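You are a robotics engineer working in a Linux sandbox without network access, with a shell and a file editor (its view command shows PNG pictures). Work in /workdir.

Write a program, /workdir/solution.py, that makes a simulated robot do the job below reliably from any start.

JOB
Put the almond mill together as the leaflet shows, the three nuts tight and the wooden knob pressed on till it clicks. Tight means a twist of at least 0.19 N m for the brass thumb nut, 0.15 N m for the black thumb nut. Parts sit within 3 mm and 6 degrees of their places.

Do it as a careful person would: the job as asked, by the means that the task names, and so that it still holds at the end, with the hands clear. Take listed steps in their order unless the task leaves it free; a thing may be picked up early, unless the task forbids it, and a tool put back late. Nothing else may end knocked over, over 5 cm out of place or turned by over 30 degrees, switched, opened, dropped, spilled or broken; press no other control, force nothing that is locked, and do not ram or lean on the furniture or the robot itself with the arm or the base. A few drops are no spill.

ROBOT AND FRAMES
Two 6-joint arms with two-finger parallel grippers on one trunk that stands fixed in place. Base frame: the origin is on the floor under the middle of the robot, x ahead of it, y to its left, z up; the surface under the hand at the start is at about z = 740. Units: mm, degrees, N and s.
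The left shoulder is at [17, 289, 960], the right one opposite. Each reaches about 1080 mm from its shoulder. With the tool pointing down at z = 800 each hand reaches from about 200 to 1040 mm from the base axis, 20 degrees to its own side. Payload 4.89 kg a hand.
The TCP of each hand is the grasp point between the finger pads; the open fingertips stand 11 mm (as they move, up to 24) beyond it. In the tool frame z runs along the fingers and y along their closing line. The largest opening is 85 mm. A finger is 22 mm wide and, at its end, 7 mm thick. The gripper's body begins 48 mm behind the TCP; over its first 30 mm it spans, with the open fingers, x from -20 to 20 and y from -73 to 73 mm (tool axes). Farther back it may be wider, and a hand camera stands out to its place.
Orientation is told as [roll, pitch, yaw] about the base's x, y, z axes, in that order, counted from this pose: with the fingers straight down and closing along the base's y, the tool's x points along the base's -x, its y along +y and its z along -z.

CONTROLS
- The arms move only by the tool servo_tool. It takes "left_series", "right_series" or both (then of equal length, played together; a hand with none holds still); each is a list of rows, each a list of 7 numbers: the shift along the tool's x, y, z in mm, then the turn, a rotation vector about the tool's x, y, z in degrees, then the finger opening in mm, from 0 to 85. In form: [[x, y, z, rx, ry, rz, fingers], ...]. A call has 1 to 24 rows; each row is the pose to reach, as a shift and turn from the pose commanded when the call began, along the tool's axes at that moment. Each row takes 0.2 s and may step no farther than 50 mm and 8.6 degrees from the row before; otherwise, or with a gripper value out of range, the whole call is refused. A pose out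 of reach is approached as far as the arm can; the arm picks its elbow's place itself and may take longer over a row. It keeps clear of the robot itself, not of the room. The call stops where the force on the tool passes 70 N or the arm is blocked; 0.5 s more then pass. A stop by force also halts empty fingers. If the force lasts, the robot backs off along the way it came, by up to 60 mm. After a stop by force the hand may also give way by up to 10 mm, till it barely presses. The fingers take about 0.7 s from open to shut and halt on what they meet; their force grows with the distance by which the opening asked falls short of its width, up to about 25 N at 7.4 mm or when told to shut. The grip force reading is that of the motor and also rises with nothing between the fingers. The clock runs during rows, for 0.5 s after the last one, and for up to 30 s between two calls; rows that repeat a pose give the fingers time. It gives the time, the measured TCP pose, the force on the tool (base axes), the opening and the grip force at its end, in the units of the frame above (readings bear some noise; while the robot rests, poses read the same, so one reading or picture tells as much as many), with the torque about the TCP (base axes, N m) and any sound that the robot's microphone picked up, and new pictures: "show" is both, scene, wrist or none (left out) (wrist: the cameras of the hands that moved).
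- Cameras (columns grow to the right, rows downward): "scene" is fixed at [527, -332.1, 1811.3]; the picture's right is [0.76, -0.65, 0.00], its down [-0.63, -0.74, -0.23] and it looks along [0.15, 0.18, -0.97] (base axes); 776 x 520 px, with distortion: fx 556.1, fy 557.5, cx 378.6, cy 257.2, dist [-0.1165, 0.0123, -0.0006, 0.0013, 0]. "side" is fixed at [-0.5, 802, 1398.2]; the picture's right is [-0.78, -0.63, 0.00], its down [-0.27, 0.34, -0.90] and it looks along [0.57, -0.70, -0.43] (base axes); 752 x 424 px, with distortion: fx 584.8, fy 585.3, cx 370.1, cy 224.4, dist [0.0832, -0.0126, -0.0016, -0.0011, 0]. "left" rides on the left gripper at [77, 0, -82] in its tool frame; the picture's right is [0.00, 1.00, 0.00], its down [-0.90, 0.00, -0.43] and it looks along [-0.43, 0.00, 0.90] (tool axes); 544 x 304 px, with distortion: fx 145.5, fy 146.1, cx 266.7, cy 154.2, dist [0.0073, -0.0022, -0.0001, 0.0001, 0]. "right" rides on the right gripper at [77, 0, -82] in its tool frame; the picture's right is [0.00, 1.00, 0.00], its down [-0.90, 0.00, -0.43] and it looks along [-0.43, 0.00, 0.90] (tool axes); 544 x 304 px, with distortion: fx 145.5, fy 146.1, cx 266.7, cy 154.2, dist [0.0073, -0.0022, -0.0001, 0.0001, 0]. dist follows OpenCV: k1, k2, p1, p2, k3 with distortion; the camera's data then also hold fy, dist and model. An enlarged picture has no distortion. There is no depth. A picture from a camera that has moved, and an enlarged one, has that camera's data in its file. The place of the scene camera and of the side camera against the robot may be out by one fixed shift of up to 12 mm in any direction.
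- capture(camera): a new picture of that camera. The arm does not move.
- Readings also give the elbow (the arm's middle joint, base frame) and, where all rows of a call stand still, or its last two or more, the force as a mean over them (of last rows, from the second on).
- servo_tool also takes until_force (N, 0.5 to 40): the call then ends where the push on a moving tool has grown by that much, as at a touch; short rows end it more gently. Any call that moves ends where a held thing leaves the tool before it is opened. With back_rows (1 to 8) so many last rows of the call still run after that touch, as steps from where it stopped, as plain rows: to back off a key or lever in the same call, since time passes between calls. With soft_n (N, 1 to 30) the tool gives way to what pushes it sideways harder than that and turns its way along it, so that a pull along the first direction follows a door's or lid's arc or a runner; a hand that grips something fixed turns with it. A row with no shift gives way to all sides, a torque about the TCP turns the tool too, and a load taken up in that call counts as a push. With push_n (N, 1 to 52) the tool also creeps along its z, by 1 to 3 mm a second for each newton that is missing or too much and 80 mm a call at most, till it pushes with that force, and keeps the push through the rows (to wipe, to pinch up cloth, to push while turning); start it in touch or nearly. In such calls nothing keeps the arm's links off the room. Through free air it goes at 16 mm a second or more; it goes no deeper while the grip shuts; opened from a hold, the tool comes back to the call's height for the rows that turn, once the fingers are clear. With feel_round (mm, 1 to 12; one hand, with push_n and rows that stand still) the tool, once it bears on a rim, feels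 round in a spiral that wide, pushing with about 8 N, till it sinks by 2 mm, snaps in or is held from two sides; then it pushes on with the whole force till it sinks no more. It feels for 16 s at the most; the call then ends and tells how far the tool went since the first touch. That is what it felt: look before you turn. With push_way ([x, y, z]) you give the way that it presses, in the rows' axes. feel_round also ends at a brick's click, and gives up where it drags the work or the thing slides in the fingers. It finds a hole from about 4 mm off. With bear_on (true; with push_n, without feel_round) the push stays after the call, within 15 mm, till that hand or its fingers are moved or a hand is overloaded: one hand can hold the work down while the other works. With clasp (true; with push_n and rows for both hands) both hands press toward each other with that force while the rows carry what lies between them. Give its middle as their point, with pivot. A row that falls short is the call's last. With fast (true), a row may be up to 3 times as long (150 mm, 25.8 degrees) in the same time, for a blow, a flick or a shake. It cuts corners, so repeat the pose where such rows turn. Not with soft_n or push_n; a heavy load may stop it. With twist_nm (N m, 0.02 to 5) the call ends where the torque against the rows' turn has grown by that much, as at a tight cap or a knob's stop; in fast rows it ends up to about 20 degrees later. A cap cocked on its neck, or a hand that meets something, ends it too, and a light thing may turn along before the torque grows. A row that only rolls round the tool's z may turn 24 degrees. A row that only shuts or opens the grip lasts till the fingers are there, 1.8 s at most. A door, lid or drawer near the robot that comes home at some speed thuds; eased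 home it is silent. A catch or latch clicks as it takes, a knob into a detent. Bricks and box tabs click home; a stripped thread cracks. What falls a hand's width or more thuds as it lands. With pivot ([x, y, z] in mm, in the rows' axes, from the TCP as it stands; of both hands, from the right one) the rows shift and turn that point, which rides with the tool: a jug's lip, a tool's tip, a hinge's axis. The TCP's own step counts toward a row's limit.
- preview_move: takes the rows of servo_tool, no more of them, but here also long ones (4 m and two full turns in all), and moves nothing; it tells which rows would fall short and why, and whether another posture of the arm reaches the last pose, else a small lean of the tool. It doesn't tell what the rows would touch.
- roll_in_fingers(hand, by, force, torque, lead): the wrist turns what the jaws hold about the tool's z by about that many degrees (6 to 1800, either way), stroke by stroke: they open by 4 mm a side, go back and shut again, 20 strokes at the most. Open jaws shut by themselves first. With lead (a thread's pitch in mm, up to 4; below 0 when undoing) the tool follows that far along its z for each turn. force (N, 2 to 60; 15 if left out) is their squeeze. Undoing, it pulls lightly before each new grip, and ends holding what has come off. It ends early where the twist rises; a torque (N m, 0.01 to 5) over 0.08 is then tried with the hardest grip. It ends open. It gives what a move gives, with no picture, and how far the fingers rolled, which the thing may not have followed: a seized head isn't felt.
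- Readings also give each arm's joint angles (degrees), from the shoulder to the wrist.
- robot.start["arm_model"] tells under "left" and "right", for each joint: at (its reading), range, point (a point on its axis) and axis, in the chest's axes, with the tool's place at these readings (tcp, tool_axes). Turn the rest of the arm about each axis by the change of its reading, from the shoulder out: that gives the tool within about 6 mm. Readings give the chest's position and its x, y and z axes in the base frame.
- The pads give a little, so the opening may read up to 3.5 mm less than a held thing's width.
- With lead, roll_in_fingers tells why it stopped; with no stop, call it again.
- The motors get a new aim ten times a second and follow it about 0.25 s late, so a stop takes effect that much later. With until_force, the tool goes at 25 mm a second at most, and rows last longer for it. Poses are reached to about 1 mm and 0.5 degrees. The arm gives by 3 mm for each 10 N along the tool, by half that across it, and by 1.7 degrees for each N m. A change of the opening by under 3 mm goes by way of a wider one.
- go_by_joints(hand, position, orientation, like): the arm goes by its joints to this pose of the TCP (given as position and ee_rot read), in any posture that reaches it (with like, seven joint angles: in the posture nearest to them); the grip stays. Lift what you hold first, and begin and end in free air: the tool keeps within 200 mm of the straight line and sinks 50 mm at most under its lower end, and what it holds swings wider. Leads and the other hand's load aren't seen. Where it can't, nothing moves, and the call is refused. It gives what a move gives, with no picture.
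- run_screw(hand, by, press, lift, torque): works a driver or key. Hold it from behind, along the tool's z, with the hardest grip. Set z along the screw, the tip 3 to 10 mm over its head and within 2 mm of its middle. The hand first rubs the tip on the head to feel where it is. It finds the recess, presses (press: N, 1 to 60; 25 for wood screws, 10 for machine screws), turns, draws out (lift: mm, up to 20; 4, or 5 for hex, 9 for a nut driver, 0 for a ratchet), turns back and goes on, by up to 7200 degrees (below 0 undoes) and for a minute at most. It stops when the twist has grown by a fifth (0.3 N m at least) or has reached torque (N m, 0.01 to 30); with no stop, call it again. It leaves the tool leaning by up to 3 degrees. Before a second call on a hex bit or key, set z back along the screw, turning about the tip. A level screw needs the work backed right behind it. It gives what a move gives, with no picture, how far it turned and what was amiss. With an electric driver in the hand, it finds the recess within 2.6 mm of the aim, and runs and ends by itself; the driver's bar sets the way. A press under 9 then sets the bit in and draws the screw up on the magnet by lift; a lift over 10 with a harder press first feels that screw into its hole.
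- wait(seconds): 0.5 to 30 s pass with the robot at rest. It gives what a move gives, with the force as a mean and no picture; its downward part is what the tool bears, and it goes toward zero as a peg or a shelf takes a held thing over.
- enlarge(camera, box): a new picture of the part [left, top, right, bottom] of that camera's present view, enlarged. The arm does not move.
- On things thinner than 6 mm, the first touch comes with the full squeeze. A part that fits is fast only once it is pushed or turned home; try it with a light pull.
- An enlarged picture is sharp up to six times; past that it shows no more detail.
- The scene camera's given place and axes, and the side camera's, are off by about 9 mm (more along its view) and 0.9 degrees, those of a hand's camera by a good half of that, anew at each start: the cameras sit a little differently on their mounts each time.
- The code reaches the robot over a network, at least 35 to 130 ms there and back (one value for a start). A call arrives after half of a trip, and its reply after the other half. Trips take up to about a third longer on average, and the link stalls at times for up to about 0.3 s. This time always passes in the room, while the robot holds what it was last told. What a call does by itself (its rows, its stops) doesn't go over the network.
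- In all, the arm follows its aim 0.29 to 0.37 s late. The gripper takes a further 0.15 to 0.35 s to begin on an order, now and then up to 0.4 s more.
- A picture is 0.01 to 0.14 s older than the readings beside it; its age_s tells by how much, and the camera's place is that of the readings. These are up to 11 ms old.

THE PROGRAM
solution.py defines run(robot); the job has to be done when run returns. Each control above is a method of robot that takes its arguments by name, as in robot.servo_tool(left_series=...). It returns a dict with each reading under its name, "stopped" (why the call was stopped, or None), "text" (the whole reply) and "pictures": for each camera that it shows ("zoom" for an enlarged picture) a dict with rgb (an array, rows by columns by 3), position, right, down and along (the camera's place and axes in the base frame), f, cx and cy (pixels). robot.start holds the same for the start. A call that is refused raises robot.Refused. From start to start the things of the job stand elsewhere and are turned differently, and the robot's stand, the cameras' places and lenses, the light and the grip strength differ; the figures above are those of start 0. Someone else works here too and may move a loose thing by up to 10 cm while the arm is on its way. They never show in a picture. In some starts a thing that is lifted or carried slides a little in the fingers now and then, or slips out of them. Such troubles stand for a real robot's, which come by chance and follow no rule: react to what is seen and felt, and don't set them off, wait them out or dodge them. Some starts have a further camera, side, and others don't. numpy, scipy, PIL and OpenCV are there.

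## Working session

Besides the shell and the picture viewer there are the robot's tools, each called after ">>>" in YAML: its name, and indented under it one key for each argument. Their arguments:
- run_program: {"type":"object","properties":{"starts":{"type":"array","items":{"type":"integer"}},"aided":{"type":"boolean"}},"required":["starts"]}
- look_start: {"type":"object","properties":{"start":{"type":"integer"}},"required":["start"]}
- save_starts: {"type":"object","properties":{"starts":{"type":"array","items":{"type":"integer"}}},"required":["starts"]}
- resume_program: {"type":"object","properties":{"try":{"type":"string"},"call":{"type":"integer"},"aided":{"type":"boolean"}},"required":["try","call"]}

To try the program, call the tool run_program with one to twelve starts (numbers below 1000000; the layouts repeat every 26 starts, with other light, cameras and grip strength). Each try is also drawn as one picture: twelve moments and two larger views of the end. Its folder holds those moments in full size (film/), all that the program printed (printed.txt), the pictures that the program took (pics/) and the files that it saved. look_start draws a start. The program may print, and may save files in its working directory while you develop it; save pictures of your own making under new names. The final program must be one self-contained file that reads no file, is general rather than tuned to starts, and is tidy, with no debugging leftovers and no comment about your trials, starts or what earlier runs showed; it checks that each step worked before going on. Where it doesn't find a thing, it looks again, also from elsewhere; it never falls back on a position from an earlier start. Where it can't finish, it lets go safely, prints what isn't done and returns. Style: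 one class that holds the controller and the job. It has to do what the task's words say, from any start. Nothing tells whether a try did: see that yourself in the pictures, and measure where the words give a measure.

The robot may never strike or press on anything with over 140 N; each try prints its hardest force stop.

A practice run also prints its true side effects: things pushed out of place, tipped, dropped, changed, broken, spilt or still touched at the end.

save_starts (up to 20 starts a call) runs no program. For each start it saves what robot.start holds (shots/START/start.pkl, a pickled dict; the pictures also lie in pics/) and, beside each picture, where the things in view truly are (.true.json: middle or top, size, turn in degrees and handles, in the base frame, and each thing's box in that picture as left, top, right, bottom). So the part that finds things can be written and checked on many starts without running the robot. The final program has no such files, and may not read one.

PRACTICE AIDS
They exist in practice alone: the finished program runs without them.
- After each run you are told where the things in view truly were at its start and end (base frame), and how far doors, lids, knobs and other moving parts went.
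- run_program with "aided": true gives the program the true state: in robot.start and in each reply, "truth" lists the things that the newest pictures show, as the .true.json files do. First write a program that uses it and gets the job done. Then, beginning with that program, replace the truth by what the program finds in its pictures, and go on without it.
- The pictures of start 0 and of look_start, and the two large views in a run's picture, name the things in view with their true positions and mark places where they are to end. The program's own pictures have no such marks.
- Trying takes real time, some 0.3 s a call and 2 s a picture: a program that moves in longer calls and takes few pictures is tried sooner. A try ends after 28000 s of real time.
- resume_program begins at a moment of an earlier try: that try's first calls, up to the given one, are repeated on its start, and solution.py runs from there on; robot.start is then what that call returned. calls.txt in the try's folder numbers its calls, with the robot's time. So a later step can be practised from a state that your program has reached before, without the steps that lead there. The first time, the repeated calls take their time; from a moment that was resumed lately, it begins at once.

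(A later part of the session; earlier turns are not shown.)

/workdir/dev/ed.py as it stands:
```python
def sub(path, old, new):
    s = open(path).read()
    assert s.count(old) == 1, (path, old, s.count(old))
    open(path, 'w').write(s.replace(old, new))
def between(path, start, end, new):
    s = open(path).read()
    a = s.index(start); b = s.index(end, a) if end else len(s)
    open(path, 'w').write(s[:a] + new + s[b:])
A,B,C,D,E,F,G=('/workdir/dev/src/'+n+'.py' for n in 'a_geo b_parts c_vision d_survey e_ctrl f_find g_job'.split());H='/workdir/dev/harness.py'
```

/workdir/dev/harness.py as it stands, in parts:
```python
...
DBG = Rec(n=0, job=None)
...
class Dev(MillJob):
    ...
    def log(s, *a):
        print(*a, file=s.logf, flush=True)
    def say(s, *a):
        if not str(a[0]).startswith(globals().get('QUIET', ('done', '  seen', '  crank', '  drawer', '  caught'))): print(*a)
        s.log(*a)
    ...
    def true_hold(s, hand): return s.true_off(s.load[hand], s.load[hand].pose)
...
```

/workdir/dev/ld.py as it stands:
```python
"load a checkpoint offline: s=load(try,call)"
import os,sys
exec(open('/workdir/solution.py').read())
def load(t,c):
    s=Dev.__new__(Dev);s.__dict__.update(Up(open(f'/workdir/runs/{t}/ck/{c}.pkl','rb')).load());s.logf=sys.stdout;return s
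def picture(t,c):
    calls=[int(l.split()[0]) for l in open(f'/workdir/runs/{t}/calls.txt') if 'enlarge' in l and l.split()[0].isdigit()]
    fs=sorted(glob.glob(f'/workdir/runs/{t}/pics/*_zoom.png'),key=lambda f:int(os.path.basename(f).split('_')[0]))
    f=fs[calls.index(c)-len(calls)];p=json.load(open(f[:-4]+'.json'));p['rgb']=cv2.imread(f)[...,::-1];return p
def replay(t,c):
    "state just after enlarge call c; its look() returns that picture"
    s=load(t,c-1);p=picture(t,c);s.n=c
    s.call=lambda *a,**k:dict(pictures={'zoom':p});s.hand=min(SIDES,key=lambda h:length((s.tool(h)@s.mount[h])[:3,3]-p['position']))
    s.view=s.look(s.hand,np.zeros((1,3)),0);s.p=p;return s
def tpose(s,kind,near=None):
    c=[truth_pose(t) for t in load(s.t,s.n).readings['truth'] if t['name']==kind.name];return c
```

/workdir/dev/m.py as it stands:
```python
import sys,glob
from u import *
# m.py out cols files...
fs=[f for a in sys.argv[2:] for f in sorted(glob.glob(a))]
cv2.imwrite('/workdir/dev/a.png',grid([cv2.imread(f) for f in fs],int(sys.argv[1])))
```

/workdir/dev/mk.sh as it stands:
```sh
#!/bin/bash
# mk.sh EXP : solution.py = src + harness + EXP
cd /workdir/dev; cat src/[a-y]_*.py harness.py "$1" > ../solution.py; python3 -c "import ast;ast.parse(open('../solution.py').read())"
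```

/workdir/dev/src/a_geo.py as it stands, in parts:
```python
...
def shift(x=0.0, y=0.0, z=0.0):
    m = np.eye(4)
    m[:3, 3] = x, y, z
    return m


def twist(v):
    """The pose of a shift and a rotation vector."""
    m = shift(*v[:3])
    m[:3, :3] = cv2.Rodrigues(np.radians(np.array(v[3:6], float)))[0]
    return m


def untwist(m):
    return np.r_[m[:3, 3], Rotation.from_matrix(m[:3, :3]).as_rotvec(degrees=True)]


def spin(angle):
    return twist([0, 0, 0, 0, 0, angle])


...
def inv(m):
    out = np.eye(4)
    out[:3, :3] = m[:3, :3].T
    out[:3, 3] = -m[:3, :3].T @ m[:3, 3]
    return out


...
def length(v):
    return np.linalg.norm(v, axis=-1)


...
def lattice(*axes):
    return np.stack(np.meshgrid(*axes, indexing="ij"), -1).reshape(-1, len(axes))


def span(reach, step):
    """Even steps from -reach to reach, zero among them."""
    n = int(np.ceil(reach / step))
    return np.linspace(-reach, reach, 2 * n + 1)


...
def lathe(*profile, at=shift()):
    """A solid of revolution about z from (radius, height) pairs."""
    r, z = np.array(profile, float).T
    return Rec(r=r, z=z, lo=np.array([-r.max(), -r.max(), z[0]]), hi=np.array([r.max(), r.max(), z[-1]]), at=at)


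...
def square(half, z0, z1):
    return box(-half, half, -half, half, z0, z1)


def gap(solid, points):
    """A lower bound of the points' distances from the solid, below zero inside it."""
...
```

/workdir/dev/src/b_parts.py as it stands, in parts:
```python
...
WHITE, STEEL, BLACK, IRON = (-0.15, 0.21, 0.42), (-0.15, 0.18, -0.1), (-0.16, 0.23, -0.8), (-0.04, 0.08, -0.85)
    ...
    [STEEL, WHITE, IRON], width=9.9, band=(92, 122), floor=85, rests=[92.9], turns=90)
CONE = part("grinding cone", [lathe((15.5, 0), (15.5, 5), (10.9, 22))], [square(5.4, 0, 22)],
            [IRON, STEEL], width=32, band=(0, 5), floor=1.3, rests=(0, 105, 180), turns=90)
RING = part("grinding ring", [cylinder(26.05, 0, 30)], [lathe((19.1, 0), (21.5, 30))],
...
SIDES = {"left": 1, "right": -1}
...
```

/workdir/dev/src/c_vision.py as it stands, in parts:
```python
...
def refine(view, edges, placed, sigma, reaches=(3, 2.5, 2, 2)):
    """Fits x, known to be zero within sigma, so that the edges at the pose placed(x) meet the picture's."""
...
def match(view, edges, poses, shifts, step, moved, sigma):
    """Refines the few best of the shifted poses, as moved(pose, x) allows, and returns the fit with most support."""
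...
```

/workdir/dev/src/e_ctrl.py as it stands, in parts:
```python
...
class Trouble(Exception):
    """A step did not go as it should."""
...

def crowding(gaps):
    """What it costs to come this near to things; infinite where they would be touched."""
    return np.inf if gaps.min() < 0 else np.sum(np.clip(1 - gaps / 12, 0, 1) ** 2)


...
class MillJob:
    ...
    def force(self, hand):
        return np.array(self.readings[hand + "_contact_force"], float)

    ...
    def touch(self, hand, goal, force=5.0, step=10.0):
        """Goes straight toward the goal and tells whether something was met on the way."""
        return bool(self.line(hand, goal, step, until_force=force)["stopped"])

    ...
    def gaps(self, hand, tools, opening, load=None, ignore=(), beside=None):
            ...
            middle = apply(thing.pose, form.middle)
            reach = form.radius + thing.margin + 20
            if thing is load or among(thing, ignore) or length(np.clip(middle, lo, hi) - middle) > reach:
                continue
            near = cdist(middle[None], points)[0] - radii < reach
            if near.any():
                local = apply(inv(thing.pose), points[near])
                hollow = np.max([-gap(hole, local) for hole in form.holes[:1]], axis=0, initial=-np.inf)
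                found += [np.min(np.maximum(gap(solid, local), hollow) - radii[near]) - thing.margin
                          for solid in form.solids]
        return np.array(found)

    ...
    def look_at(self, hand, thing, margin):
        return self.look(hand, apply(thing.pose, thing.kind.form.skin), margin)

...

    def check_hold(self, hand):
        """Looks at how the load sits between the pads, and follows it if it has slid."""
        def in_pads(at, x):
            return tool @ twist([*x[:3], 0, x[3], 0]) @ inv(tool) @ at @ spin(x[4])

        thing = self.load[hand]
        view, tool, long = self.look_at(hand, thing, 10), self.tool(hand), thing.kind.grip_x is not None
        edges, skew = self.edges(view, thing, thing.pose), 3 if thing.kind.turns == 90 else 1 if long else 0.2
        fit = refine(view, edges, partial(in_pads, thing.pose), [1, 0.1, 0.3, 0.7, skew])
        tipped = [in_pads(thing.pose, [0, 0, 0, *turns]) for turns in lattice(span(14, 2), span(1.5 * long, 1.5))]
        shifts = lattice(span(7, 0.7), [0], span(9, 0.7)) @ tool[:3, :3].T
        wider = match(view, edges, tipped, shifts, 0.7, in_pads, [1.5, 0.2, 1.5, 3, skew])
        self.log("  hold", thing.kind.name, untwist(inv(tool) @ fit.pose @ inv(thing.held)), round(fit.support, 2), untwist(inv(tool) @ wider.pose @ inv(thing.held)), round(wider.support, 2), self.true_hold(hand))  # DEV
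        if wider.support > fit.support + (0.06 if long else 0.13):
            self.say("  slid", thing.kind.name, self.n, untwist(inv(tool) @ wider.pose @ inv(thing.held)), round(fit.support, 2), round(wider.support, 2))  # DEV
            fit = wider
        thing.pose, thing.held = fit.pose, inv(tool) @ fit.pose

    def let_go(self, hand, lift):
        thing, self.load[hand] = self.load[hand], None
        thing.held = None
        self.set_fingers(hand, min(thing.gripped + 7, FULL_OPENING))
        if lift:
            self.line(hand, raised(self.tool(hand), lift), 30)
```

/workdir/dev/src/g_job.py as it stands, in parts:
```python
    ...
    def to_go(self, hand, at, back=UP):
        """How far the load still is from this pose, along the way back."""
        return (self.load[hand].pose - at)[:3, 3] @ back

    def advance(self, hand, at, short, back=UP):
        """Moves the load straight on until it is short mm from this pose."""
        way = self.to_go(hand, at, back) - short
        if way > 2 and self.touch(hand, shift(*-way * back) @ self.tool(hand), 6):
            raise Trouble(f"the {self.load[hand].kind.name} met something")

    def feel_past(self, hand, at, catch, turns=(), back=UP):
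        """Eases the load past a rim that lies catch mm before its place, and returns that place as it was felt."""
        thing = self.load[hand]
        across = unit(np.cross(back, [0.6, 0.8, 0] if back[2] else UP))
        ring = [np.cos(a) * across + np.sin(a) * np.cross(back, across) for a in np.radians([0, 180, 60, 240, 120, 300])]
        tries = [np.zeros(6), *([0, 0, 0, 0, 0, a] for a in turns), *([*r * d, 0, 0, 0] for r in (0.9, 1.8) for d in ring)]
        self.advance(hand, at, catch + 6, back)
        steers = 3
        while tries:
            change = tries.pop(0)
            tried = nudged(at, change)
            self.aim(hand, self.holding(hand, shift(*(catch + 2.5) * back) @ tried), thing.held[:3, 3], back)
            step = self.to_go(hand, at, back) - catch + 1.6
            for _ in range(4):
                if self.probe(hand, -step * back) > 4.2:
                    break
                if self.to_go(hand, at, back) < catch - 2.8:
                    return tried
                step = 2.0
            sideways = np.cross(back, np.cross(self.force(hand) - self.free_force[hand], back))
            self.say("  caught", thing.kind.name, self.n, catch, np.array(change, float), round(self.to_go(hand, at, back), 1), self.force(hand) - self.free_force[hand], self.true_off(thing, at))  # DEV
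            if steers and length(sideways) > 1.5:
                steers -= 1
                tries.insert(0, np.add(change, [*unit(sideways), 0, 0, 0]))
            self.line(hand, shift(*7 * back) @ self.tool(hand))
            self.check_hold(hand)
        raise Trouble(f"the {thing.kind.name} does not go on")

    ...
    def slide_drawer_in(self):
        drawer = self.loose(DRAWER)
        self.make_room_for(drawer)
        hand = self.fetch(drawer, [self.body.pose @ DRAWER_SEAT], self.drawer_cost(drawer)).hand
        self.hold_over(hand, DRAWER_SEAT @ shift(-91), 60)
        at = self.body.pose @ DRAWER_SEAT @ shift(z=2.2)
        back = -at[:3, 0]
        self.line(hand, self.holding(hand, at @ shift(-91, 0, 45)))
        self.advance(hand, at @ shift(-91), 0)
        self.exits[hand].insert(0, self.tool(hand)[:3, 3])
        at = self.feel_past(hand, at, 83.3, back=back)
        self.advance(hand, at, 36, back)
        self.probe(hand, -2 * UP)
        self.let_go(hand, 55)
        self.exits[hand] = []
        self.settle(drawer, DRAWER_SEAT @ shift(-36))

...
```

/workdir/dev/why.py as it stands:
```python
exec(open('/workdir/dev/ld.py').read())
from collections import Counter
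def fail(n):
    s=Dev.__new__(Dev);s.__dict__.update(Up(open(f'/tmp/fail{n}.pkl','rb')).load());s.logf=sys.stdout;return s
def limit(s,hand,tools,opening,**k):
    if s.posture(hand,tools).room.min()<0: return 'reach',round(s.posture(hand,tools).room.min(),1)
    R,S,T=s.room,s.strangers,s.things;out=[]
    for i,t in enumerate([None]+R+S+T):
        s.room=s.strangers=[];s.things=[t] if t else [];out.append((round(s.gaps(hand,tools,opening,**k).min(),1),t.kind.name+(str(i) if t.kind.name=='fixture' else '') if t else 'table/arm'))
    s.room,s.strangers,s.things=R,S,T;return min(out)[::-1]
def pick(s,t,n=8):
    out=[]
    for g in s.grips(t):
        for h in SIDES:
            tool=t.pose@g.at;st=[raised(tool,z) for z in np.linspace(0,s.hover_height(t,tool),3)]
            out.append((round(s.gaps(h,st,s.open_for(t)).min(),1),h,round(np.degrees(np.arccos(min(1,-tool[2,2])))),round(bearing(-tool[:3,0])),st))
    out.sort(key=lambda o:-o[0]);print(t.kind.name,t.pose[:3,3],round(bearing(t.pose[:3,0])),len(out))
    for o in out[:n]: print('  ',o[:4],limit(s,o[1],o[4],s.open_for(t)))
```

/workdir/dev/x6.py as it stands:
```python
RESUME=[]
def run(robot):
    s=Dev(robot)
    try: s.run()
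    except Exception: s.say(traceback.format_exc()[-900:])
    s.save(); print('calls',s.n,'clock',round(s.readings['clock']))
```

View /workdir/dev/a.png

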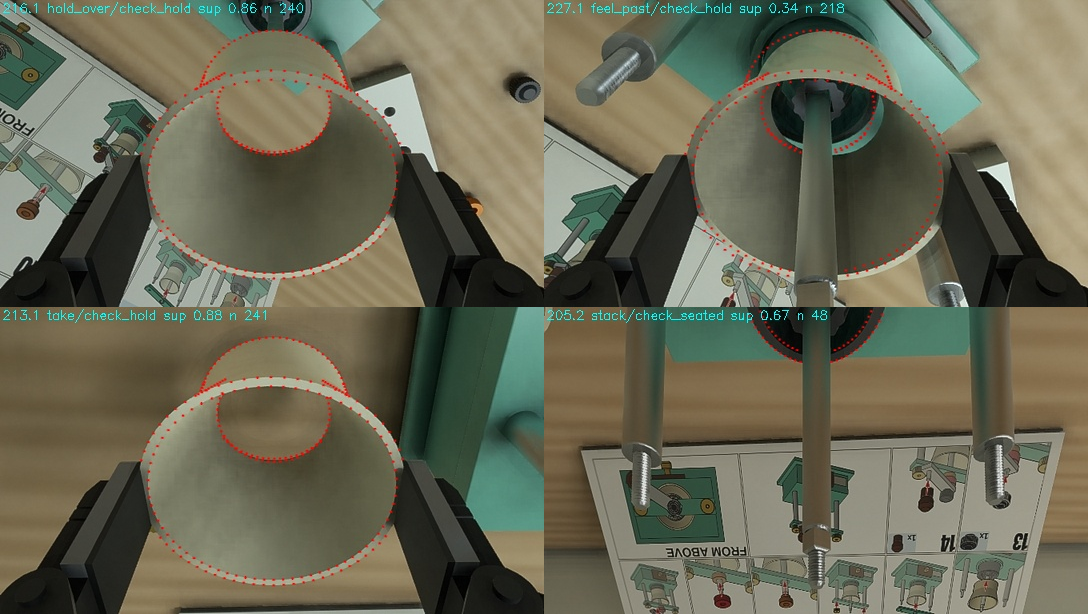

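```bash
cd /workdir; awk '$1>=214 && $1<=226' runs/018_start1/log.txt | grep -v "^  " | cut -c1-200; grep -B2 "caught mill hopper 220" runs/018_start0/log.txt | cut -c1-200; awk '$1>=57 && $1<=67' runs/018_start0/log.txt | grep -v "^  " | cut -c1-200;  awk '$1>=43 && $1<=52' runs/018_start12/log.txt | grep -v "^  " | cut -c1-230; grep "hold flour" runs/018_start12/log.txt runs/018_start0/log.txt | cut -c1-220
```

```text
214 t368 <lambda>/stack/lower_onto/bring/hold_over/travel   R [654.9, -170.0, 1020.5] [0.2, -0.5, 43.6] F[0.0, 0.4, -0.7] T[0.0, -0.02, -0.01] w74.0  
215 t368 <lambda>/stack/lower_onto/bring/hold_over/find_mill/look enlarge    
216 t368 <lambda>/stack/lower_onto/bring/hold_over/check_hold/look enlarge    
217 t370 <lambda>/stack/lower_onto/bring/hold_over/tare wait {'seconds': 0.5}   
218 t371 <lambda>/stack/lower_onto   R [655.2, -170.2, 1000.3] [-0.3, -0.2, 45.2] F[0.2, -0.5, -1.3] T[-0.02, 0.01, 0.0] w74.0  
219 t376 <lambda>/stack/lower_onto/feel_past/advance/touch  {'until_force': 6} R [654.8, -169.0, 894.3] [-0.3, -0.2, 45.2] F[-0.1, -0.1, -1.1] T[-0.01, 0.01, -0.02] w74.0  
220 t377 <lambda>/stack/lower_onto/feel_past/aim   R [654.7, -169.1, 893.2] [0.1, -0.5, 45.2] F[0.3, 0.1, -0.8] T[0.01, 0.01, 0.01] w74.0  
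221 t378 <lambda>/stack/lower_onto/feel_past/aim   R [654.7, -170.3, 890.7] [0.1, -0.5, 45.2] F[0.6, 0.5, -0.6] T[-0.04, 0.0, 0.0] w74.0  
222 t379 <lambda>/stack/lower_onto/feel_past/aim   R [654.8, -169.3, 891.1] [0.1, -0.5, 45.2] F[-0.5, 0.3, -0.9] T[-0.02, 0.01, 0.0] w74.0  
223 t380 <lambda>/stack/lower_onto/feel_past/aim   R [655.8, -169.1, 890.9] [0.1, -0.5, 45.2] F[-0.1, -0.1, -0.3] T[-0.04, 0.03, 0.03] w74.0  
224 t381 <lambda>/stack/lower_onto/feel_past/aim   R [655.0, -170.3, 891.8] [0.1, -0.5, 45.2] F[0.2, 0.1, -0.6] T[0.0, 0.0, -0.02] w74.0  
225 t383 <lambda>/stack/lower_onto/feel_past/probe   R [654.9, -170.1, 889.8] [-0.2, -0.4, 45.1] F[-1.3, 0.1, 7.2] T[-0.17, -0.01, -0.01] w74.0  
226 t384 <lambda>/stack/lower_onto/feel_past   R [654.1, -170.4, 892.5] [0.1, -0.5, 45.2] F[0.6, 0.5, -0.9] T[0.01, 0.01, -0.02] w73.5  
219 t330 <lambda>/stack/lower_onto/feel_past/probe   R [743.7, -95.1, 884.3] [0.0, -0.7, 5.9] F[-0.1, 0.9, 1.9] T[0.11, -0.03, 0.0] w76.1  
220 t331 <lambda>/stack/lower_onto/feel_past/probe   R [743.8, -95.1, 884.3] [-0.1, -0.7, 5.9] F[-0.4, -0.6, 7.0] T[0.04, 0.03, -0.01] w76.1  
  caught mill hopper 220 7.5 [0. 0. 0. 0. 0. 0.] 5.3 [ 0.1 -0.5  7.5] T[ 0.6  -0.46  4.2 ] yaw -0 tilt 1
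57 t116 fit_drawer/slide_drawer_in/hold_over/tare wait {'seconds': 0.5}   
58 t117 fit_drawer/slide_drawer_in   R [694.7, -204.1, 822.6] [0.4, -0.7, -113.9] F[-0.2, -0.9, 0.0] T[-0.07, -0.04, 0.03] w56.2  
59 t120 fit_drawer/slide_drawer_in/advance/touch  {'until_force': 6} R [694.9, -203.9, 778.1] [0.3, -0.6, -113.9] F[-1.3, -0.7, 1.7] T[0.08, -0.03, 0.06] w56.2  
60 t120 fit_drawer/slide_drawer_in/feel_past/aim   R [696.6, -203.2, 778.0] [0.0, -0.8, -114.2] F[-2.3, -1.6, 3.8] T[0.17, 0.04, 0.12] w56.2  
61 t121 fit_drawer/slide_drawer_in/feel_past/aim   R [697.5, -200.9, 778.0] [0.1, -0.9, -114.3] F[-0.6, -1.3, 2.9] T[0.13, 0.04, 0.04] w56.2  
62 t122 fit_drawer/slide_drawer_in/feel_past/aim   R [696.5, -200.6, 777.8] [0.1, -0.6, -114.6] F[1.4, 1.4, 2.1] T[0.25, -0.06, -0.17] w56.2  
63 t123 fit_drawer/slide_drawer_in/feel_past/aim   R [696.8, -200.9, 777.7] [0.0, -0.7, -114.3] F[-1.3, 1.6, 3.0] T[0.27, -0.03, 0.06] w56.2  
64 t124 fit_drawer/slide_drawer_in/feel_past/aim   R [697.0, -202.1, 777.6] [-0.1, -0.6, -114.2] F[0.0, 2.2, 2.6] T[0.2, -0.12, 0.11] w56.2  
65 t125 fit_drawer/slide_drawer_in/feel_past/probe   R [699.1, -198.6, 777.5] [-0.1, -0.8, -114.4] F[-1.3, -1.5, 3.2] T[0.17, -0.1, -0.03] w56.2  
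66 t126 fit_drawer/slide_drawer_in/feel_past/probe   R [698.9, -198.1, 777.2] [-0.1, -1.1, -114.6] F[-3.8, -7.4, 4.5] T[0.06, -0.09, -0.16] w56.2  
67 t127 fit_drawer/slide_drawer_in/feel_past   R [698.1, -200.7, 776.6] [-0.1, -0.7, -114.2] F[0.6, 1.4, 2.3] T[0.14, -0.1, 0.02] w56.2  
43 t98 fit_drawer/slide_drawer_in/hold_over/tare wait {'seconds': 0.5}   
44 t99 fit_drawer/slide_drawer_in   L [655.3, -87.0, 822.8] [0.2, -0.5, -166.6] F[0.8, -0.5, -1.5] T[-0.04, 0.0, 0.02] w56.3  
45 t102 fit_drawer/slide_drawer_in/advance/touch  {'until_force': 6} L [656.1, -86.3, 778.4] [0.2, -0.5, -166.6] F[-0.5, 0.0, 0.1] T[0.01, -0.04, 0.04] w56.3  
46 t103 fit_drawer/slide_drawer_in/feel_past/aim   L [657.6, -87.2, 778.4] [-0.1, -0.4, -166.6] F[0.5, -0.5, -0.1] T[-0.02, -0.06, -0.05] w56.3  
47 t104 fit_drawer/slide_drawer_in/feel_past/aim   L [661.0, -86.8, 778.6] [0.0, -0.4, -166.6] F[0.7, 0.3, 0.6] T[0.0, -0.01, 0.01] w56.3  
48 t105 fit_drawer/slide_drawer_in/feel_past/aim   L [659.0, -86.8, 778.1] [0.0, -0.2, -166.5] F[0.4, -0.8, 1.8] T[-0.01, -0.17, 0.04] w56.3  
49 t106 fit_drawer/slide_drawer_in/feel_past/probe   L [664.5, -85.2, 778.1] [0.1, -0.2, -166.7] F[-1.1, -0.8, 2.3] T[-0.06, -0.14, -0.07] w56.3  
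50 t108 fit_drawer/slide_drawer_in/feel_past/probe   L [666.4, -84.6, 778.0] [0.1, -0.2, -166.7] F[-1.6, -0.1, 2.6] T[-0.05, -0.2, -0.07] w56.3  
51 t110 fit_drawer/slide_drawer_in/advance/touch  {'until_force': 6} L [707.7, -74.9, 777.7] [0.2, 0.0, -166.7] F[0.5, 0.0, 2.1] T[-0.03, -0.06, 0.01] w56.3 stopped in row 5 (left hand): the force on the tool changed by as much as
52 t113 withdraw/back_out/touch  {'until_force': 10} L [654.7, -86.6, 778.4] [-0.1, -0.5, -166.7] F[0.8, 1.1, 0.4] T[-0.03, -0.06, 0.02] w56.3  
runs/018_start12/log.txt:  hold flour drawer [-0.41  0.06 -0.08 -0.    0.08  0.22] 0.7 [-0.68  0.08 -0.03  0.    0.57  0.24] 0.7 T[ 0.15 -0.26  0.04] yaw -0 tilt 0
runs/018_start12/log.txt:  hold flour drawer [-0.36 -0.15 -0.11 -0.    0.36 -0.6 ] 0.75 [-0.28 -0.12 -0.3  -0.    0.85 -0.46] 0.79 T[ 0.41 -0.42 -0.57] yaw 1 tilt 1
runs/018_start12/log.txt:  hold flour drawer [-0.12  0.02  0.03  0.    0.1   0.07] 0.81 [-0.12  0.02  0.05  0.    0.15  0.07] 0.81 T[ 0.71  0.22 -0.01] yaw -0 tilt 0
runs/018_start12/log.txt:  hold flour drawer [-0.68 -0.07  0.11 -0.    0.35 -0.28] 0.89 [-0.72 -0.08  0.22 -0.    0.4  -0.28] 0.87 T[ 0.72  0.09 -0.19] yaw 0 tilt 0
runs/018_start12/log.txt:  hold flour drawer [ 0.09  0.03 -0.06  0.    0.41  0.13] 0.79 [ 0.11  0.02 -0.1   0.    0.54  0.11] 0.79 T[ 0.91  0.1  -0.89] yaw 0 tilt 0
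runs/018_start0/log.txt:  hold flour drawer [ 0.08  0.   -0.09  0.    0.3   0.03] 0.73 [-3.01  0.06  3.55 -0.01 -4.33  0.24] 0.62 T[-0.56  0.96 -0.1 ] yaw -0 tilt 0
runs/018_start0/log.txt:  hold flour drawer [ 0.14 -0.12 -0.08 -0.    0.5  -0.37] 0.77 [ 0.15 -0.19 -0.2  -0.01  0.9  -0.45] 0.76 T[-0.25  0.45 -0.24] yaw -0 tilt 1
runs/018_start0/log.txt:  hold flour drawer [-0.26 -0.01 -0.14  0.    0.76  0.04] 0.73 [ 2.05 -0.07 -1.63 -0.   -1.26 -0.03] 0.75 T[ 0.37 -0.04 -0.42] yaw -0 tilt 0
```

```bash
cd /workdir; awk '$1>=155 && $1<=174' runs/018_start12/log.txt | grep -v "^  " | cut -c1-200; grep "hold grinding cone" runs/018_start12/log.txt | cut -c1-220;  grep -h "seen\|done\|  drawer" runs/018_start{0,4,12}/log.txt | cut -c1-140; cat dev/src/c_vision.py
```

```text
155 t275 cone/stack/lower_onto/bring/fetch/take/close_on   L [651.5, 94.7, 790.9] [-0.3, -45.4, 13.1] F[0.7, 0.3, -0.6] T[0.0, -0.01, 0.01] w43.6  
156 t277 cone/stack/lower_onto/bring/fetch/take/close_on/touch  {'until_force': 8} L [651.0, 93.3, 766.1] [0.3, -44.8, 12.8] F[-0.4, 0.0, -0.1] T[0.02, 0.01, -0.01] w43.6  
157 t279 cone/stack/lower_onto/bring/fetch/take/close_on/set_fingers   L [651.0, 93.3, 766.2] [0.3, -44.8, 12.8] F[0.3, -0.2, -0.2] T[-0.03, 0.0, -0.01] w31.2  
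158 t280 cone/stack/lower_onto/bring/fetch/take   L [652.1, 94.3, 801.7] [0.3, -44.8, 12.8] F[0.1, 0.3, -0.6] T[0.01, 0.02, -0.02] w31.2  
159 t280 cone/stack/lower_onto/bring/fetch/take/check_hold/look enlarge    
160 t283 cone/stack/lower_onto/bring/hold_over/travel   L [766.2, -61.3, 983.0] [-0.4, -47.2, 8.5] F[0.1, 0.4, -0.1] T[-0.03, 0.02, -0.02] w31.2  
161 t283 cone/stack/lower_onto/bring/hold_over/find_mill/look enlarge    
162 t283 cone/stack/lower_onto/bring/hold_over/check_hold/look enlarge    
163 t285 cone/stack/lower_onto/bring/hold_over/tare wait {'seconds': 0.5}   
164 t286 cone/stack/lower_onto   L [765.9, -59.9, 963.6] [-0.1, -47.7, 8.3] F[-1.3, 0.4, -1.1] T[0.01, 0.02, -0.03] w31.2  
165 t287 cone/stack/lower_onto/feel_past/advance/touch  {'until_force': 6} L [764.6, -59.5, 943.5] [-0.1, -47.7, 8.3] F[-0.2, 0.6, -0.7] T[-0.01, 0.0, 0.01] w31.2  
166 t288 cone/stack/lower_onto/feel_past/aim   L [768.1, -59.8, 943.7] [0.6, -47.5, 8.3] F[-0.2, 0.0, 0.0] T[-0.03, 0.03, -0.02] w31.2  
167 t289 cone/stack/lower_onto/feel_past/aim   L [765.7, -59.9, 940.0] [0.5, -47.2, 8.4] F[0.1, -1.0, -0.7] T[0.02, -0.01, 0.04] w31.2  
168 t290 cone/stack/lower_onto/feel_past/aim   L [767.3, -60.3, 942.3] [0.3, -47.0, 8.5] F[0.6, 0.1, -1.0] T[-0.01, 0.01, 0.01] w31.2  
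169 t291 cone/stack/lower_onto/feel_past/aim   L [766.8, -59.1, 939.9] [0.3, -47.0, 8.5] F[0.3, 0.1, -1.0] T[0.0, 0.02, -0.02] w31.2  
170 t292 cone/stack/lower_onto/feel_past/aim   L [767.5, -60.3, 942.9] [0.3, -47.1, 8.5] F[-0.1, -0.3, -0.8] T[0.02, 0.01, 0.0] w31.2  
171 t294 cone/stack/lower_onto/feel_past/probe   L [767.9, -60.7, 935.7] [0.3, -47.0, 8.5] F[-0.4, 0.2, -0.5] T[-0.02, -0.01, -0.02] w31.2  
172 t295 cone/stack/lower_onto/feel_past/probe   L [767.9, -60.8, 934.6] [0.3, -47.0, 8.5] F[-0.7, 0.0, 0.1] T[-0.03, -0.02, 0.01] w31.2  
173 t299 cone/stack/lower_onto/feel_past/advance/touch  {'until_force': 6} L [767.7, -60.5, 867.0] [0.4, -46.9, 8.4] F[-0.4, 0.9, -3.0] T[0.01, 0.1, 0.0] w31.2 stopped in row 8 (left hand): the force 
174 t304 withdraw/back_out/touch  {'until_force': 10} L [766.2, -59.4, 983.4] [0.3, -47.0, 8.5] F[-0.3, -0.9, -1.0] T[-0.01, 0.04, 0.0] w31.2  
  hold grinding cone [-0.22  0.   -0.01  0.02 -0.11  0.02] 0.45 [ 1.    0.01 -2.82 -0.01  2.62 -0.01] 0.72 T[-0.16 -0.49  0.43] yaw -0 tilt 0
  hold grinding cone [-0.    0.01 -0.    0.   -0.03  0.  ] 0.67 [ 0.6   0.01 -0.67 -0.    0.   -0.  ] 0.69 T[ 3.37  0.48 -2.01] yaw -0 tilt 2
  hold grinding cone [0.36 0.   0.03 0.   0.05 0.  ] 0.73 [-0.84  0.03  1.29 -0.    0.37 -0.  ] 0.78 T[ 4.04  0.55 -1.16] yaw 0 tilt 1
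  hold grinding cone [-0.28 -0.   -0.02  0.   -0.12  0.  ] 0.54 [-0.08  0.02 -1.11 -0.01  2.97 -0.01] 0.7 T[-0.15  0.42  0.23] yaw 5 tilt 0
  hold grinding cone [ 0.    0.    0.02  0.   -0.05  0.  ] 0.73 [-0.02  0.02  0.54  0.   -1.11  0.  ] 0.74 T[ 1.41  0.01 -2.11] yaw 6 tilt 3
  hold grinding cone [-0.03 -0.    0.01  0.    0.06  0.  ] 0.73 [-0.1  -0.01  0.07  0.    0.19  0.  ] 0.73 T[ 2.3   0.35 -1.23] yaw 6 tilt 2
  hold grinding cone [ 0.04  0.   -0.01  0.    0.12  0.  ] 0.78 [-0.56  0.03  0.94  0.01 -0.43  0.01] 0.74 T[ 1.41  0.11 -1.48] yaw 6 tilt 2
  hold grinding cone [-0.07 -0.    0.02 -0.01  0.05 -0.01] 0.81 [-0.67  0.03  0.65 -0.01  0.21 -0.01] 0.76 T[ 1.9   0.03 -0.94] yaw 5 tilt 2
  hold grinding cone [-0.06 -0.    0.   -0.    0.   -0.  ] 0.78 [-0.61  0.01  0.58  0.    0.17  0.  ] 0.71 T[ 2.07  0.15 -1.28] yaw 5 tilt 2
done finding the parts 33 84
  drawer [-33.23   0.12   0.09   0.    -0.74  -0.39] 0.6488095238095238
  drawer [0.71 0.07 0.02 0.   0.   0.3 ] 0.6842105263157895
done the drawer 91 157
  seen bronze bush [-0.08  0.15  0.43 -0.25 -0.46  0.  ] 0.82 83 T[-0.36  0.07  0.2 ] yaw -0 tilt 0
done the lower bush 115 187
  seen mill spindle [-0.3  -0.02  0.06  0.03 -0.05  1.3 ] 0.84 271 T[-0.41 -0.09  0.2 ] yaw 1 tilt 0
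done the spindle 140 219
  seen grinding cone [-0.83  0.38 -0.01  0.   -0.01 -1.19] 0.56 63 T[-0.32 -0.92  0.  ] yaw 0 tilt 0
done the cone 173 264
  seen grinding ring [ 0.15  0.45 -0.1   0.    0.    0.  ] 0.92 139 T[ 0.72 -0.21  0.2 ] yaw 0 tilt 0
done the ring 198 300
done finding the parts 33 81
  drawer [-34.7   -0.05   0.05   0.01  -0.5    0.26] 0.7870967741935484
  drawer [ 1.19  0.24  0.01 -0.02 -0.08  0.14] 0.6475409836065574
done the drawer 73 140
  seen bronze bush [ 0.79  0.23 -0.08  0.05  0.18 -0.  ] 0.67 83 T[-0.23  0.53  0.11] yaw -0 tilt 0
done the lower bush 97 171
  seen mill spindle [-0.02  0.21  0.13  0.04 -0.01  0.79] 0.84 268 T[-0.1  -0.61  0.11] yaw -0 tilt 0
done the spindle 120 204
  seen grinding cone [ 0.76  0.27 -0.    0.02 -0.05 -2.85] 0.58 73 T[-0.1  -1.05 -0.09] yaw 1 tilt 0
done the cone 151 250
  seen grinding ring [-0.02 -0.08 -0.04 -0.28  0.14  0.  ] 0.76 153 T[0.78 0.42 0.11] yaw -0 tilt 0
done the ring 183 298
done finding the parts 32 80
  drawer [-34.67   0.21  -0.04  -0.02   0.32   0.27] 0.686046511627907
  drawer [-0.26  0.32 -0.05 -0.03 -0.08  0.  ] 0.5412844036697247
done the drawer 107 208
  seen bronze bush [-0.    0.43 -0.38 -0.14  0.26  0.  ] 0.93 83 T[-0.25 -0.43  0.42] yaw -0 tilt 0
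done the lower bush 127 233
  seen mill spindle [ 0.17  0.37  0.18 -0.02 -0.01 -0.72] 0.88 270 T[-0.36 -0.35  0.42] yaw -2 tilt 0
done the spindle 151 264
  seen grinding cone [ 0.12 -1.91 -0.02  0.06 -0.07  1.  ] 0.54 105 T[ 1.74 -1.08  0.22] yaw 5 tilt 0
done the cone 256 409
  seen grinding ring [ 0.08 -0.06  0.34 -0.12  0.02  0.  ] 0.73 152 T[-0.32  0.08  0.42] yaw -0 tilt 0
done the ring 280 447
# ---------------------------------------------------------------- pictures

RAY = np.cumsum(np.linspace(0.4, 6, 100))[:, None]


def make_view(picture, camera=None):
    """A picture with its camera's pose, its tones for edge finding and its field of edge directions."""
    if camera is None:
        camera = shift(*picture["position"])
        camera[:3, :3] = Rotation.from_matrix(np.c_[picture["right"], picture["down"], picture["along"]]).as_matrix()
    rgb = np.asarray(picture["rgb"], np.float32)
    tone = cv2.GaussianBlur(16 * np.sqrt(rgb + 12), (0, 0), 0.8)
    dx, dy = (cv2.Sobel(tone, -1, *order, scale=0.25) for order in ((1, 0), (0, 1)))
    energy = (dx * dx + dy * dy).sum(-1) + 1e-6
    field = np.dstack([(dx * dx - dy * dy).sum(-1), 2 * (dx * dy).sum(-1)])
    field /= (np.sqrt(energy) * (np.sqrt(energy) + 15))[..., None]
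    return Rec(rgb=rgb, tone=tone, field=field, camera=camera, f=float(picture["f"]), covers=[],
               centre=np.array([picture["cx"], picture["cy"]], float), size=np.array(rgb.shape[1::-1]))


def project(view, points):
    """Pixels of points that are given in the camera's frame."""
    return view.f * points[..., :2] / np.maximum(points[..., 2:], 1.0) + view.centre


def sample(image, pixels, border=cv2.BORDER_REPLICATE):
    flat = pixels.reshape(pixels.shape[0], -1, 2).astype(np.float32)
    got = cv2.remap(image, flat, None, cv2.INTER_LINEAR, borderMode=border)
    return got.reshape(pixels.shape[:-1] + image.shape[2:])


def hidden(view, points, covers):
    """Which points lie behind one of the covers, each a (shape, pose, margin)."""
    way = view.camera[:3, 3] - points
    rays = points + np.minimum(RAY, length(way) - 40)[..., None] * unit(way)
    behind = np.zeros(len(points), bool)
    for form, at, margin in covers:
        near = ~behind & (length(np.cross(apply(at, form.middle) - points, unit(way))) < form.radius + margin)
        if near.any():
            behind[near] = inside(form, apply(inv(at), rays[:, near]), margin).any(0)
    return behind


def edges_seen(view, kind, at, covers=()):
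    """The samples of a part's edges that should show in the picture when it stands at this pose."""
    eye = apply(inv(at), view.camera[:3, 3])
    p, t, out = (np.vstack(v) for v in zip(kind.creases, *flanks(kind.form, eye, kind.step)))
    keep = ~hidden(view, apply(at, p + 0.2 * out), [(kind.form, at, 0.0), *view.covers, *covers])
    keep &= length(np.cross(t, unit(eye - p))) > 0.25
    edges = Rec(points=p[keep], tangents=t[keep])
    pixels = edge_pixels(view, edges, at)[0]
    keep = np.all((pixels > 2) & (pixels < view.size - 3), axis=1)
    return Rec(points=edges.points[keep], tangents=edges.tangents[keep])


def edge_pixels(view, edges, at):
    """Pixels and directions of the edge samples, for one pose or a stack of them."""
    seen_at = inv(view.camera) @ at
    pixels = project(view, apply(seen_at, edges.points))
    return pixels, unit(project(view, apply(seen_at, edges.points + 0.1 * edges.tangents)) - pixels)


def scores(view, edges, poses, shifts, step):
    """How well the edges lie on the picture's, for each pose and each of the shifts (step mm apart)."""
    if len(edges.points) < 10:
        return np.zeros((len(poses), len(shifts)))
    middle = apply(poses[0], edges.points.mean(0))
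    eye = inv(view.camera)
    blur = 0.5 * step * view.f / max(apply(eye, middle)[2], 30)
    field = cv2.GaussianBlur(view.field, (0, 0), max(blur, 0.5)) * max(1.0, blur / 2) ** 0.5
    few = slice(None, None, len(edges.points) // 300 + 1)
    edges = Rec(points=edges.points[few], tangents=edges.tangents[few])
    rows = []
    for at in poses:
        tx, ty = edge_pixels(view, edges, at)[1].T
        pixels = project(view, apply(eye @ at, edges.points) + (shifts @ eye[:3, :3].T)[:, None])
        got = sample(field, pixels, cv2.BORDER_CONSTANT)
        rows.append((got[..., 0] @ (ty * ty - tx * tx) - got[..., 1] @ (2 * tx * ty)) / len(tx))
    return np.array(rows)


def search(view, edges, poses, shifts, step):
    """The best of the shifted poses, with its score."""
    score = scores(view, edges, poses, shifts, step)
    row, column = divmod(score.argmax(), len(shifts))
    return shift(*shifts[column]) @ poses[row], score.max()


def nearest_edges(view, pixels, along, reach):
    """For each sample, the offset along its normal of the likeliest edge within reach pixels, and its weight."""
    offsets = span(reach + 2, 0.5)
    line = pixels[:, None] + offsets[:, None] * (along[:, ::-1] * [-1, 1])[:, None]
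    tone = sum(sample(view.tone, line + k * along[:, None]) for k in (-1.5, 0, 1.5)) / 3
    c = length(tone[:, 4:] - tone[:, :-4])
    before, here, after, offsets = c[:, :-2], c[:, 1:-1], c[:, 2:], offsets[3:-3]
    peak = (here >= before) & (here > after) & (here > 3.5)
    best = np.arange(len(c)), (peak * here / (here + 25) * np.exp(-1.4 * (offsets / reach) ** 2)).argmax(1)
    fine = 0.25 * (before - after)[best] / np.minimum((before - 2 * here + after)[best], -1e-6)
    return offsets[best[1]] + np.clip(fine, -0.5, 0.5), (peak * here / (here + 12))[best]


def refine(view, edges, placed, sigma, reaches=(3, 2.5, 2, 2)):
    """Fits x, known to be zero within sigma, so that the edges at the pose placed(x) meet the picture's."""
    sigma = np.maximum(np.array(sigma, float), 1e-3)
    x = np.zeros(len(sigma))
    if len(edges.points) < 10:
        return Rec(x=x, pose=placed(x), support=0.0, count=0)
    for reach in reaches:
        pixels, along = edge_pixels(view, edges, placed(x))
        offset, weight = nearest_edges(view, pixels, along, reach)
        moved = edge_pixels(view, edges, np.array([placed(x + 0.01 * d) for d in np.eye(len(x))]))[0] - pixels
        slopes = (moved * along[:, ::-1] * [-1, 1]).sum(-1).T / 0.01
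        step = np.zeros(len(x))
        for _ in range(8):
            w = 0.25 * weight / (1 + ((offset - slopes @ step) / (0.3 * reach)) ** 2) ** 2
            step = np.linalg.solve(slopes.T @ (w[:, None] * slopes) + np.diag(sigma ** -2),
                                   slopes.T @ (w * offset) - x / sigma ** 2)
        x = x + step
    met = (weight > 0.3) & (abs(offset - slopes @ step) < 1.3)
    return Rec(x=x, pose=placed(x), support=met.mean(), count=len(met))


def match(view, edges, poses, shifts, step, moved, sigma):
    """Refines the few best of the shifted poses, as moved(pose, x) allows, and returns the fit with most support."""
    marks = np.vstack([edges.points[::len(edges.points) // 12 + 1], np.zeros(3)])
    starts = []
    for best in np.argsort(-scores(view, edges, poses, shifts, step), axis=None)[:300]:
        row, column = divmod(best, len(shifts))
        at = shift(*shifts[column]) @ poses[row]
        if len(starts) < 6 and all(length(apply(at - other, marks)).max() > 2 * step for other in starts):
            starts.append(at)
    return max((refine(view, edges, partial(moved, at), sigma) for at in starts), key=lambda fit: fit.support)


def on_plane(at, x):
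    return nudged(at, [*x[:3], 0, 0, x[3]])


def in_space(at, x):
    return at @ twist(x)


def level_shifts(reach, step):
    return lattice(span(reach, step), span(reach, step), [0])
```

```bash
cd /workdir/dev; r=../runs/018_start12/fit; ls $r | grep "^15[0-9]\|^16[0-9]" | tr '\n' ' '; python3 m.py 3 $r/154_1.jpg $r/159_1.jpg $r/159_2.jpg $r/162_1.jpg ../runs/018_start1/fit/140_1.jpg ../runs/018_start1/fit/165_2.jpg
```

```text
151_1.jpg 151_2.jpg 154_1.jpg 154_2.jpg 159_1.jpg 159_2.jpg 161_1.jpg 161_2.jpg 162_1.jpg 162_2.jpg 
```

View /workdir/dev/a.png

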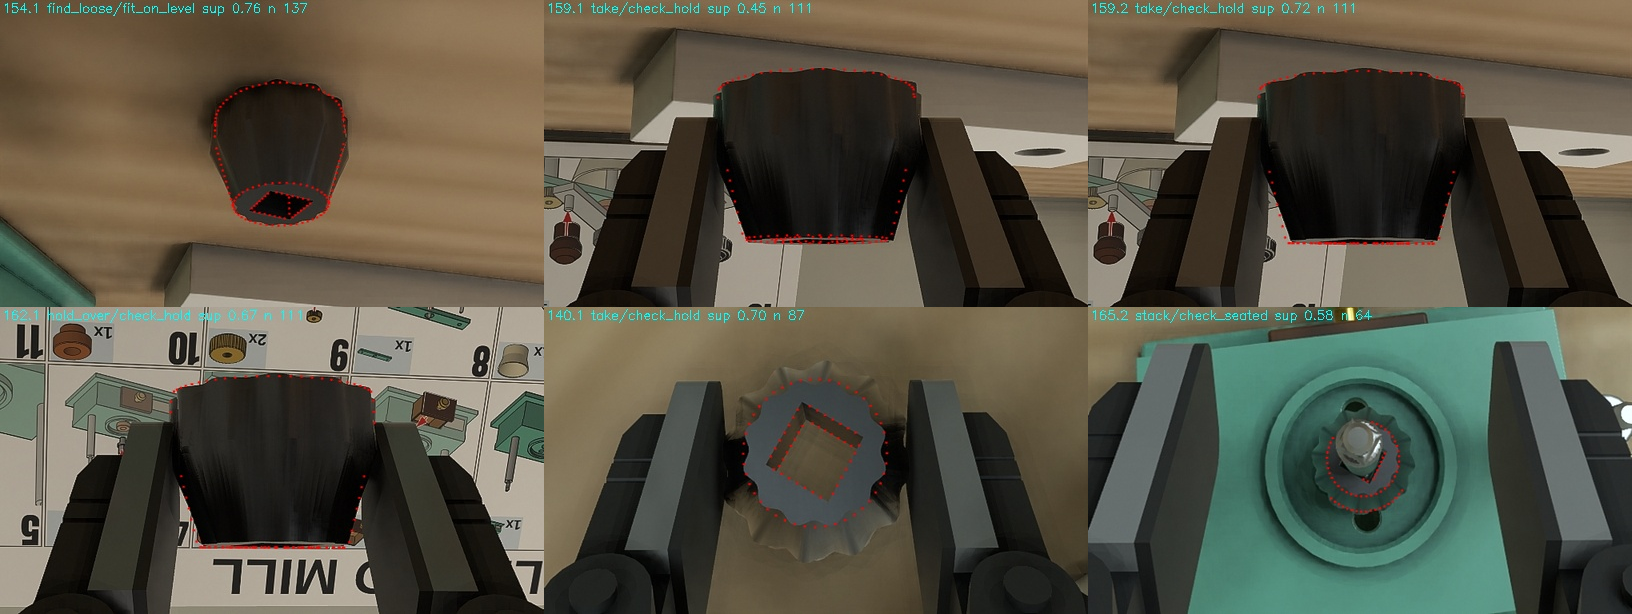

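```bash
cd /workdir/dev; cat > /tmp/p1.py <<'E'
import sys; sys.path.insert(0,'/workdir/dev')
from ed import *
sub(B,'''[lathe((15.5, 0), (15.5, 5), (10.9, 22))], [square(5.4, 0, 22)],
            [IRON, STEEL], width=32, band=(0, 5), floor=1.3,''','''[lathe((15.8, 0), (15.8, 10.5), (11.1, 22))], [square(5.4, 0, 22)],
            [IRON, STEEL], width=32, band=(0, 10), floor=1.5,''')
sub(E,'''                found += [np.min(np.maximum(gap(solid, local), hollow) - radii[near]) - thing.margin
                          for solid in form.solids]''','''                found += [np.min(np.maximum(gap(solid, local), hollow) - radii[near]) - thing.margin - slimness(solid)
                          for solid in form.solids]''')
sub(E,'''def crowding(gaps):''','''def slimness(solid):
    """The further margin without which a thin pin could pass unseen between the points that cover a hand."""
    return max(0.0, 5.7 - max(solid.hi[:2] - solid.lo[:2]) / 2)


def crowding(gaps):''')
sub(G,'''        way = self.to_go(hand, at, back) - short
        if way > 2 and self.touch(hand, shift(*-way * back) @ self.tool(hand), 6):
            raise Trouble(f"the {self.load[hand].kind.name} met something")''','''        for _ in range(4):
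            way = self.to_go(hand, at, back) - short
            if way < 2 or not self.touch(hand, shift(*-way * back) @ self.tool(hand), 6):
                return
            if (self.force(hand) - self.free_force[hand]) @ back > 5:
                break
        raise Trouble(f"the {self.load[hand].kind.name} met something")''')
sub(G,"DRAWER_SEAT @ shift(z=2.2)","DRAWER_SEAT @ shift(z=3.1)")
between(E,"    def check_hold(self, hand):","    def let_go",'''    def check_hold(self, hand):
        """Looks at how the load sits between the pads, and follows it if it has slid."""
        def in_pads(at, x):
            return tool @ twist([*x[:3], x[5], x[3], 0]) @ inv(tool) @ at @ spin(x[4])

        def slid(turns, sigma):
            tipped = [in_pads(thing.pose, [0, 0, 0, *t]) for t in turns]
            shifts = lattice(span(7, 0.7), [0], span(9, 0.7)) @ tool[:3, :3].T
            return match(view, edges, tipped, shifts, 0.7, in_pads, [1.5, 0.2, 1.5, 3, skew, sigma])

        thing = self.load[hand]
        view, tool, long = self.look_at(hand, thing, 10), self.tool(hand), thing.kind.grip_x is not None
        edges, skew = self.edges(view, thing, thing.pose), 3 if thing.kind.turns == 90 else 1 if long else 0.2
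        fit = refine(view, edges, partial(in_pads, thing.pose), [1, 0.1, 0.3, 0.7, skew, 0.1])
        wider = slid(lattice(span(14, 2), span(1.5 * long, 1.5), [0]), 0.2)
        if max(fit.support, wider.support) < 0.6:
            askew = slid(lattice(span(10, 2.5), [0], span(8, 2)), 2)
            wider = askew if askew.support > wider.support + 0.15 else wider
        self.log("  hold", thing.kind.name, untwist(inv(tool) @ fit.pose @ inv(thing.held)), round(fit.support, 2), untwist(inv(tool) @ wider.pose @ inv(thing.held)), round(wider.support, 2), self.true_hold(hand))  # DEV
        if wider.support > fit.support + (0.06 if long else 0.13):
            if length(untwist(inv(tool) @ wider.pose @ inv(thing.held))) > 3: self.say("  slid", thing.kind.name, self.n, untwist(inv(tool) @ wider.pose @ inv(thing.held)), round(fit.support, 2), round(wider.support, 2))  # DEV
            fit = wider
        thing.pose, thing.held = fit.pose, inv(tool) @ fit.pose

''')
E
python3 /tmp/p1.py && ./mk.sh x6.py && cat > e7.py <<'E'
exec(open('/workdir/dev/ld.py').read())
os.makedirs('/tmp/e7',exist_ok=True);os.chdir('/tmp/e7');os.system('rm -rf fit')
for t,c in [('018_start12',159),('018_start12',197),('018_start1',140),('018_start1',144),('018_start1',227),('018_start4',313)]:
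    try: s=replay(t,c)
    except Exception as e: print(t,c,e); continue
    DBG.job=s;DBG.n=0;h=[h for h in SIDES if s.load[h]][0];t0=time.time();s.check_hold(h);print('   after',s.true_hold(h),round(time.time()-t0,1))
E
OMP_NUM_THREADS=1 python3 e7.py | grep -v "  fit"; grep -n "enlarge" ../runs/018_start4/log.txt | awk '$1+0>455 && $1+0<485' | cut -c1-80
```

```text
  hold grinding cone [-0.24  0.   -0.01  0.01 -0.08  0.01] 0.54 [-0.6  -0.01  0.06 -0.01  1.87 -0.  ] 0.75 T[-0.16 -0.49 -0.57] yaw -0 tilt 0
   after T[ 0.22 -0.4  -0.66] yaw -0 tilt 0 0.1
  hold grinding cone [-0.33 -0.    0.01 -0.01 -0.06 -0.01] 0.54 [-0.05  0.01 -0.81 -0.02  0.1  -0.  ] 0.75 T[-0.15  0.42  0.23] yaw 5 tilt 0
   after T[ 0.43  0.35 -0.36] yaw 5 tilt 0 0.1
  hold grinding cone [-0.13 -0.03 -0.01 -0.    0.11  0.01] 0.64 [-0.59 -0.05  0.54  0.01  0.2  -0.  ] 0.65 T[ 0.03 -0.83 -0.08] yaw 0 tilt 0
   after T[ 0.03 -0.89 -0.02] yaw 0 tilt 0 0.1
  hold grinding cone [-0.05  0.01  0.    0.07  0.02 -0.07] 0.57 [-0.61  0.    0.71  0.06  0.05 -0.06] 0.57 T[ 0.05 -0.5   0.2 ] yaw 1 tilt 0
   after T[ 0.02 -0.49  0.24] yaw 0 tilt 0 0.2
  hold mill hopper [-0.05 -0.    0.03 -0.    0.11 -0.  ] 0.33 [ 0.76 -0.04 -0.63 -3.75 -0.77 -0.03] 0.71 T[-2.16  1.27 -4.11] yaw -0 tilt 5
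  slid mill hopper 227 [ 0.76 -0.04 -0.63 -3.75 -0.77 -0.03] 0.33 0.71
  slid mill hopper 227 [ 0.76 -0.04 -0.63 -3.75 -0.77 -0.03] 0.33 0.71
   after T[ 0.66 -1.62 -4.88] yaw -0 tilt 5 0.5
018_start4 313 313 is not in list
465:298 t443 <lambda>/stack/lower_onto/feel_past/check_hold/look enlarge    
479:308 t454 <lambda>/stack/lower_onto/feel_past/check_hold/look enlarge    
```

```bash
cd /workdir/dev; export OMP_NUM_THREADS=1; (python3 fake.py 3 7 13 > /tmp/fa.txt 2>&1 &  python3 fake.py 14 15 16 > /tmp/fb.txt 2>&1; wait); cat /tmp/fa.txt /tmp/fb.txt | grep -v "^survey\|^calls" | cut -c1-250; cat e6.py
```

```text
== 3
Trouble with the black nut: no way to take the black thumb nut
  at 322 fit_black_nut/fetch
28s draw:r0 draw:r15 bush:r0 spin:l0 cone:l0 cone:l45 ring:l45 hopp:r30 brid:r0 nut:r0 nut:r0 bush:l0 coll:r0 cran:r0 nut:r0 nut:r0 nut:r0 nut:r0 nut:r0 nut:r0 [2, 2, 1, 1, 0, 2, 1, 0, 1, 2, 1, 2, 0]
== 7
Trouble with the crank: no way to take the mill crank
  at 239 fit_crank/lower_onto/bring/fetch
22s draw:l0 draw:l15 bush:r0 spin:l15 cone:l45 ring:l45 hopp:r30 brid:r0 nut:r0 nut:r0 bush:r60 bush:r30 coll:r0 [1, 2, 2, 2, 1, 3, 3, 1, 2, 1, 3]
== 13
Trouble with the cone: no clear way for the left arm
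  at 80 cone/stack/lower_onto/bring/fetch/take/travel
8s draw:l0 draw:l15 bush:l0 spin:l0 [2, 0, 2]
== 14
Trouble with the lower bush: no way to take the bronze bush
  at 49 <lambda>/stack/lower_onto/bring/fetch
7s draw:r0 draw:r15 [3]
== 15
Trouble with the bridge: no way to take the mill bridge
  at 137 <lambda>/stack/lower_onto/bring/fetch
11s draw:l0 draw:l15 bush:r0 spin:l15 cone:l45 ring:l45 hopp:r30 [3, 6, 1, 4, 2, 5]
== 16
Trouble with the lower bush: no way to take the bronze bush
  at 71 <lambda>/stack/lower_onto/bring/fetch
11s body:l0 draw:r45 draw:r0 draw:r15 [1]
exec(open('/workdir/dev/why.py').read())
for n,k in((7,CRANK),(14,BUSH),(16,BUSH),(15,BRIDGE),(13,CONE)):
    s=fail(n);print('==',n,'body',s.body.pose[:3,3],'leaflet',s.room[0].pose[:3,3],'walls',[t.pose[:2,3] for t in s.room[1:]]);pick(s,s.loose(k),4)
s=fail(3);t=s.loose(BLACK_NUT);pick(s,t,3);st=s.plan_steadying(s.built(CRANK).pose);print(st.hand,st.cost,s.body.pose[:3,3],s.room[0].pose[:3,3])
for h in SIDES: print(h,[limit(s,h,[pointing(apply(s.body.pose,[0,0,200+z]),y) for z in(0,37)],32,ignore=[t]) for y in(0,90,-90)])
```

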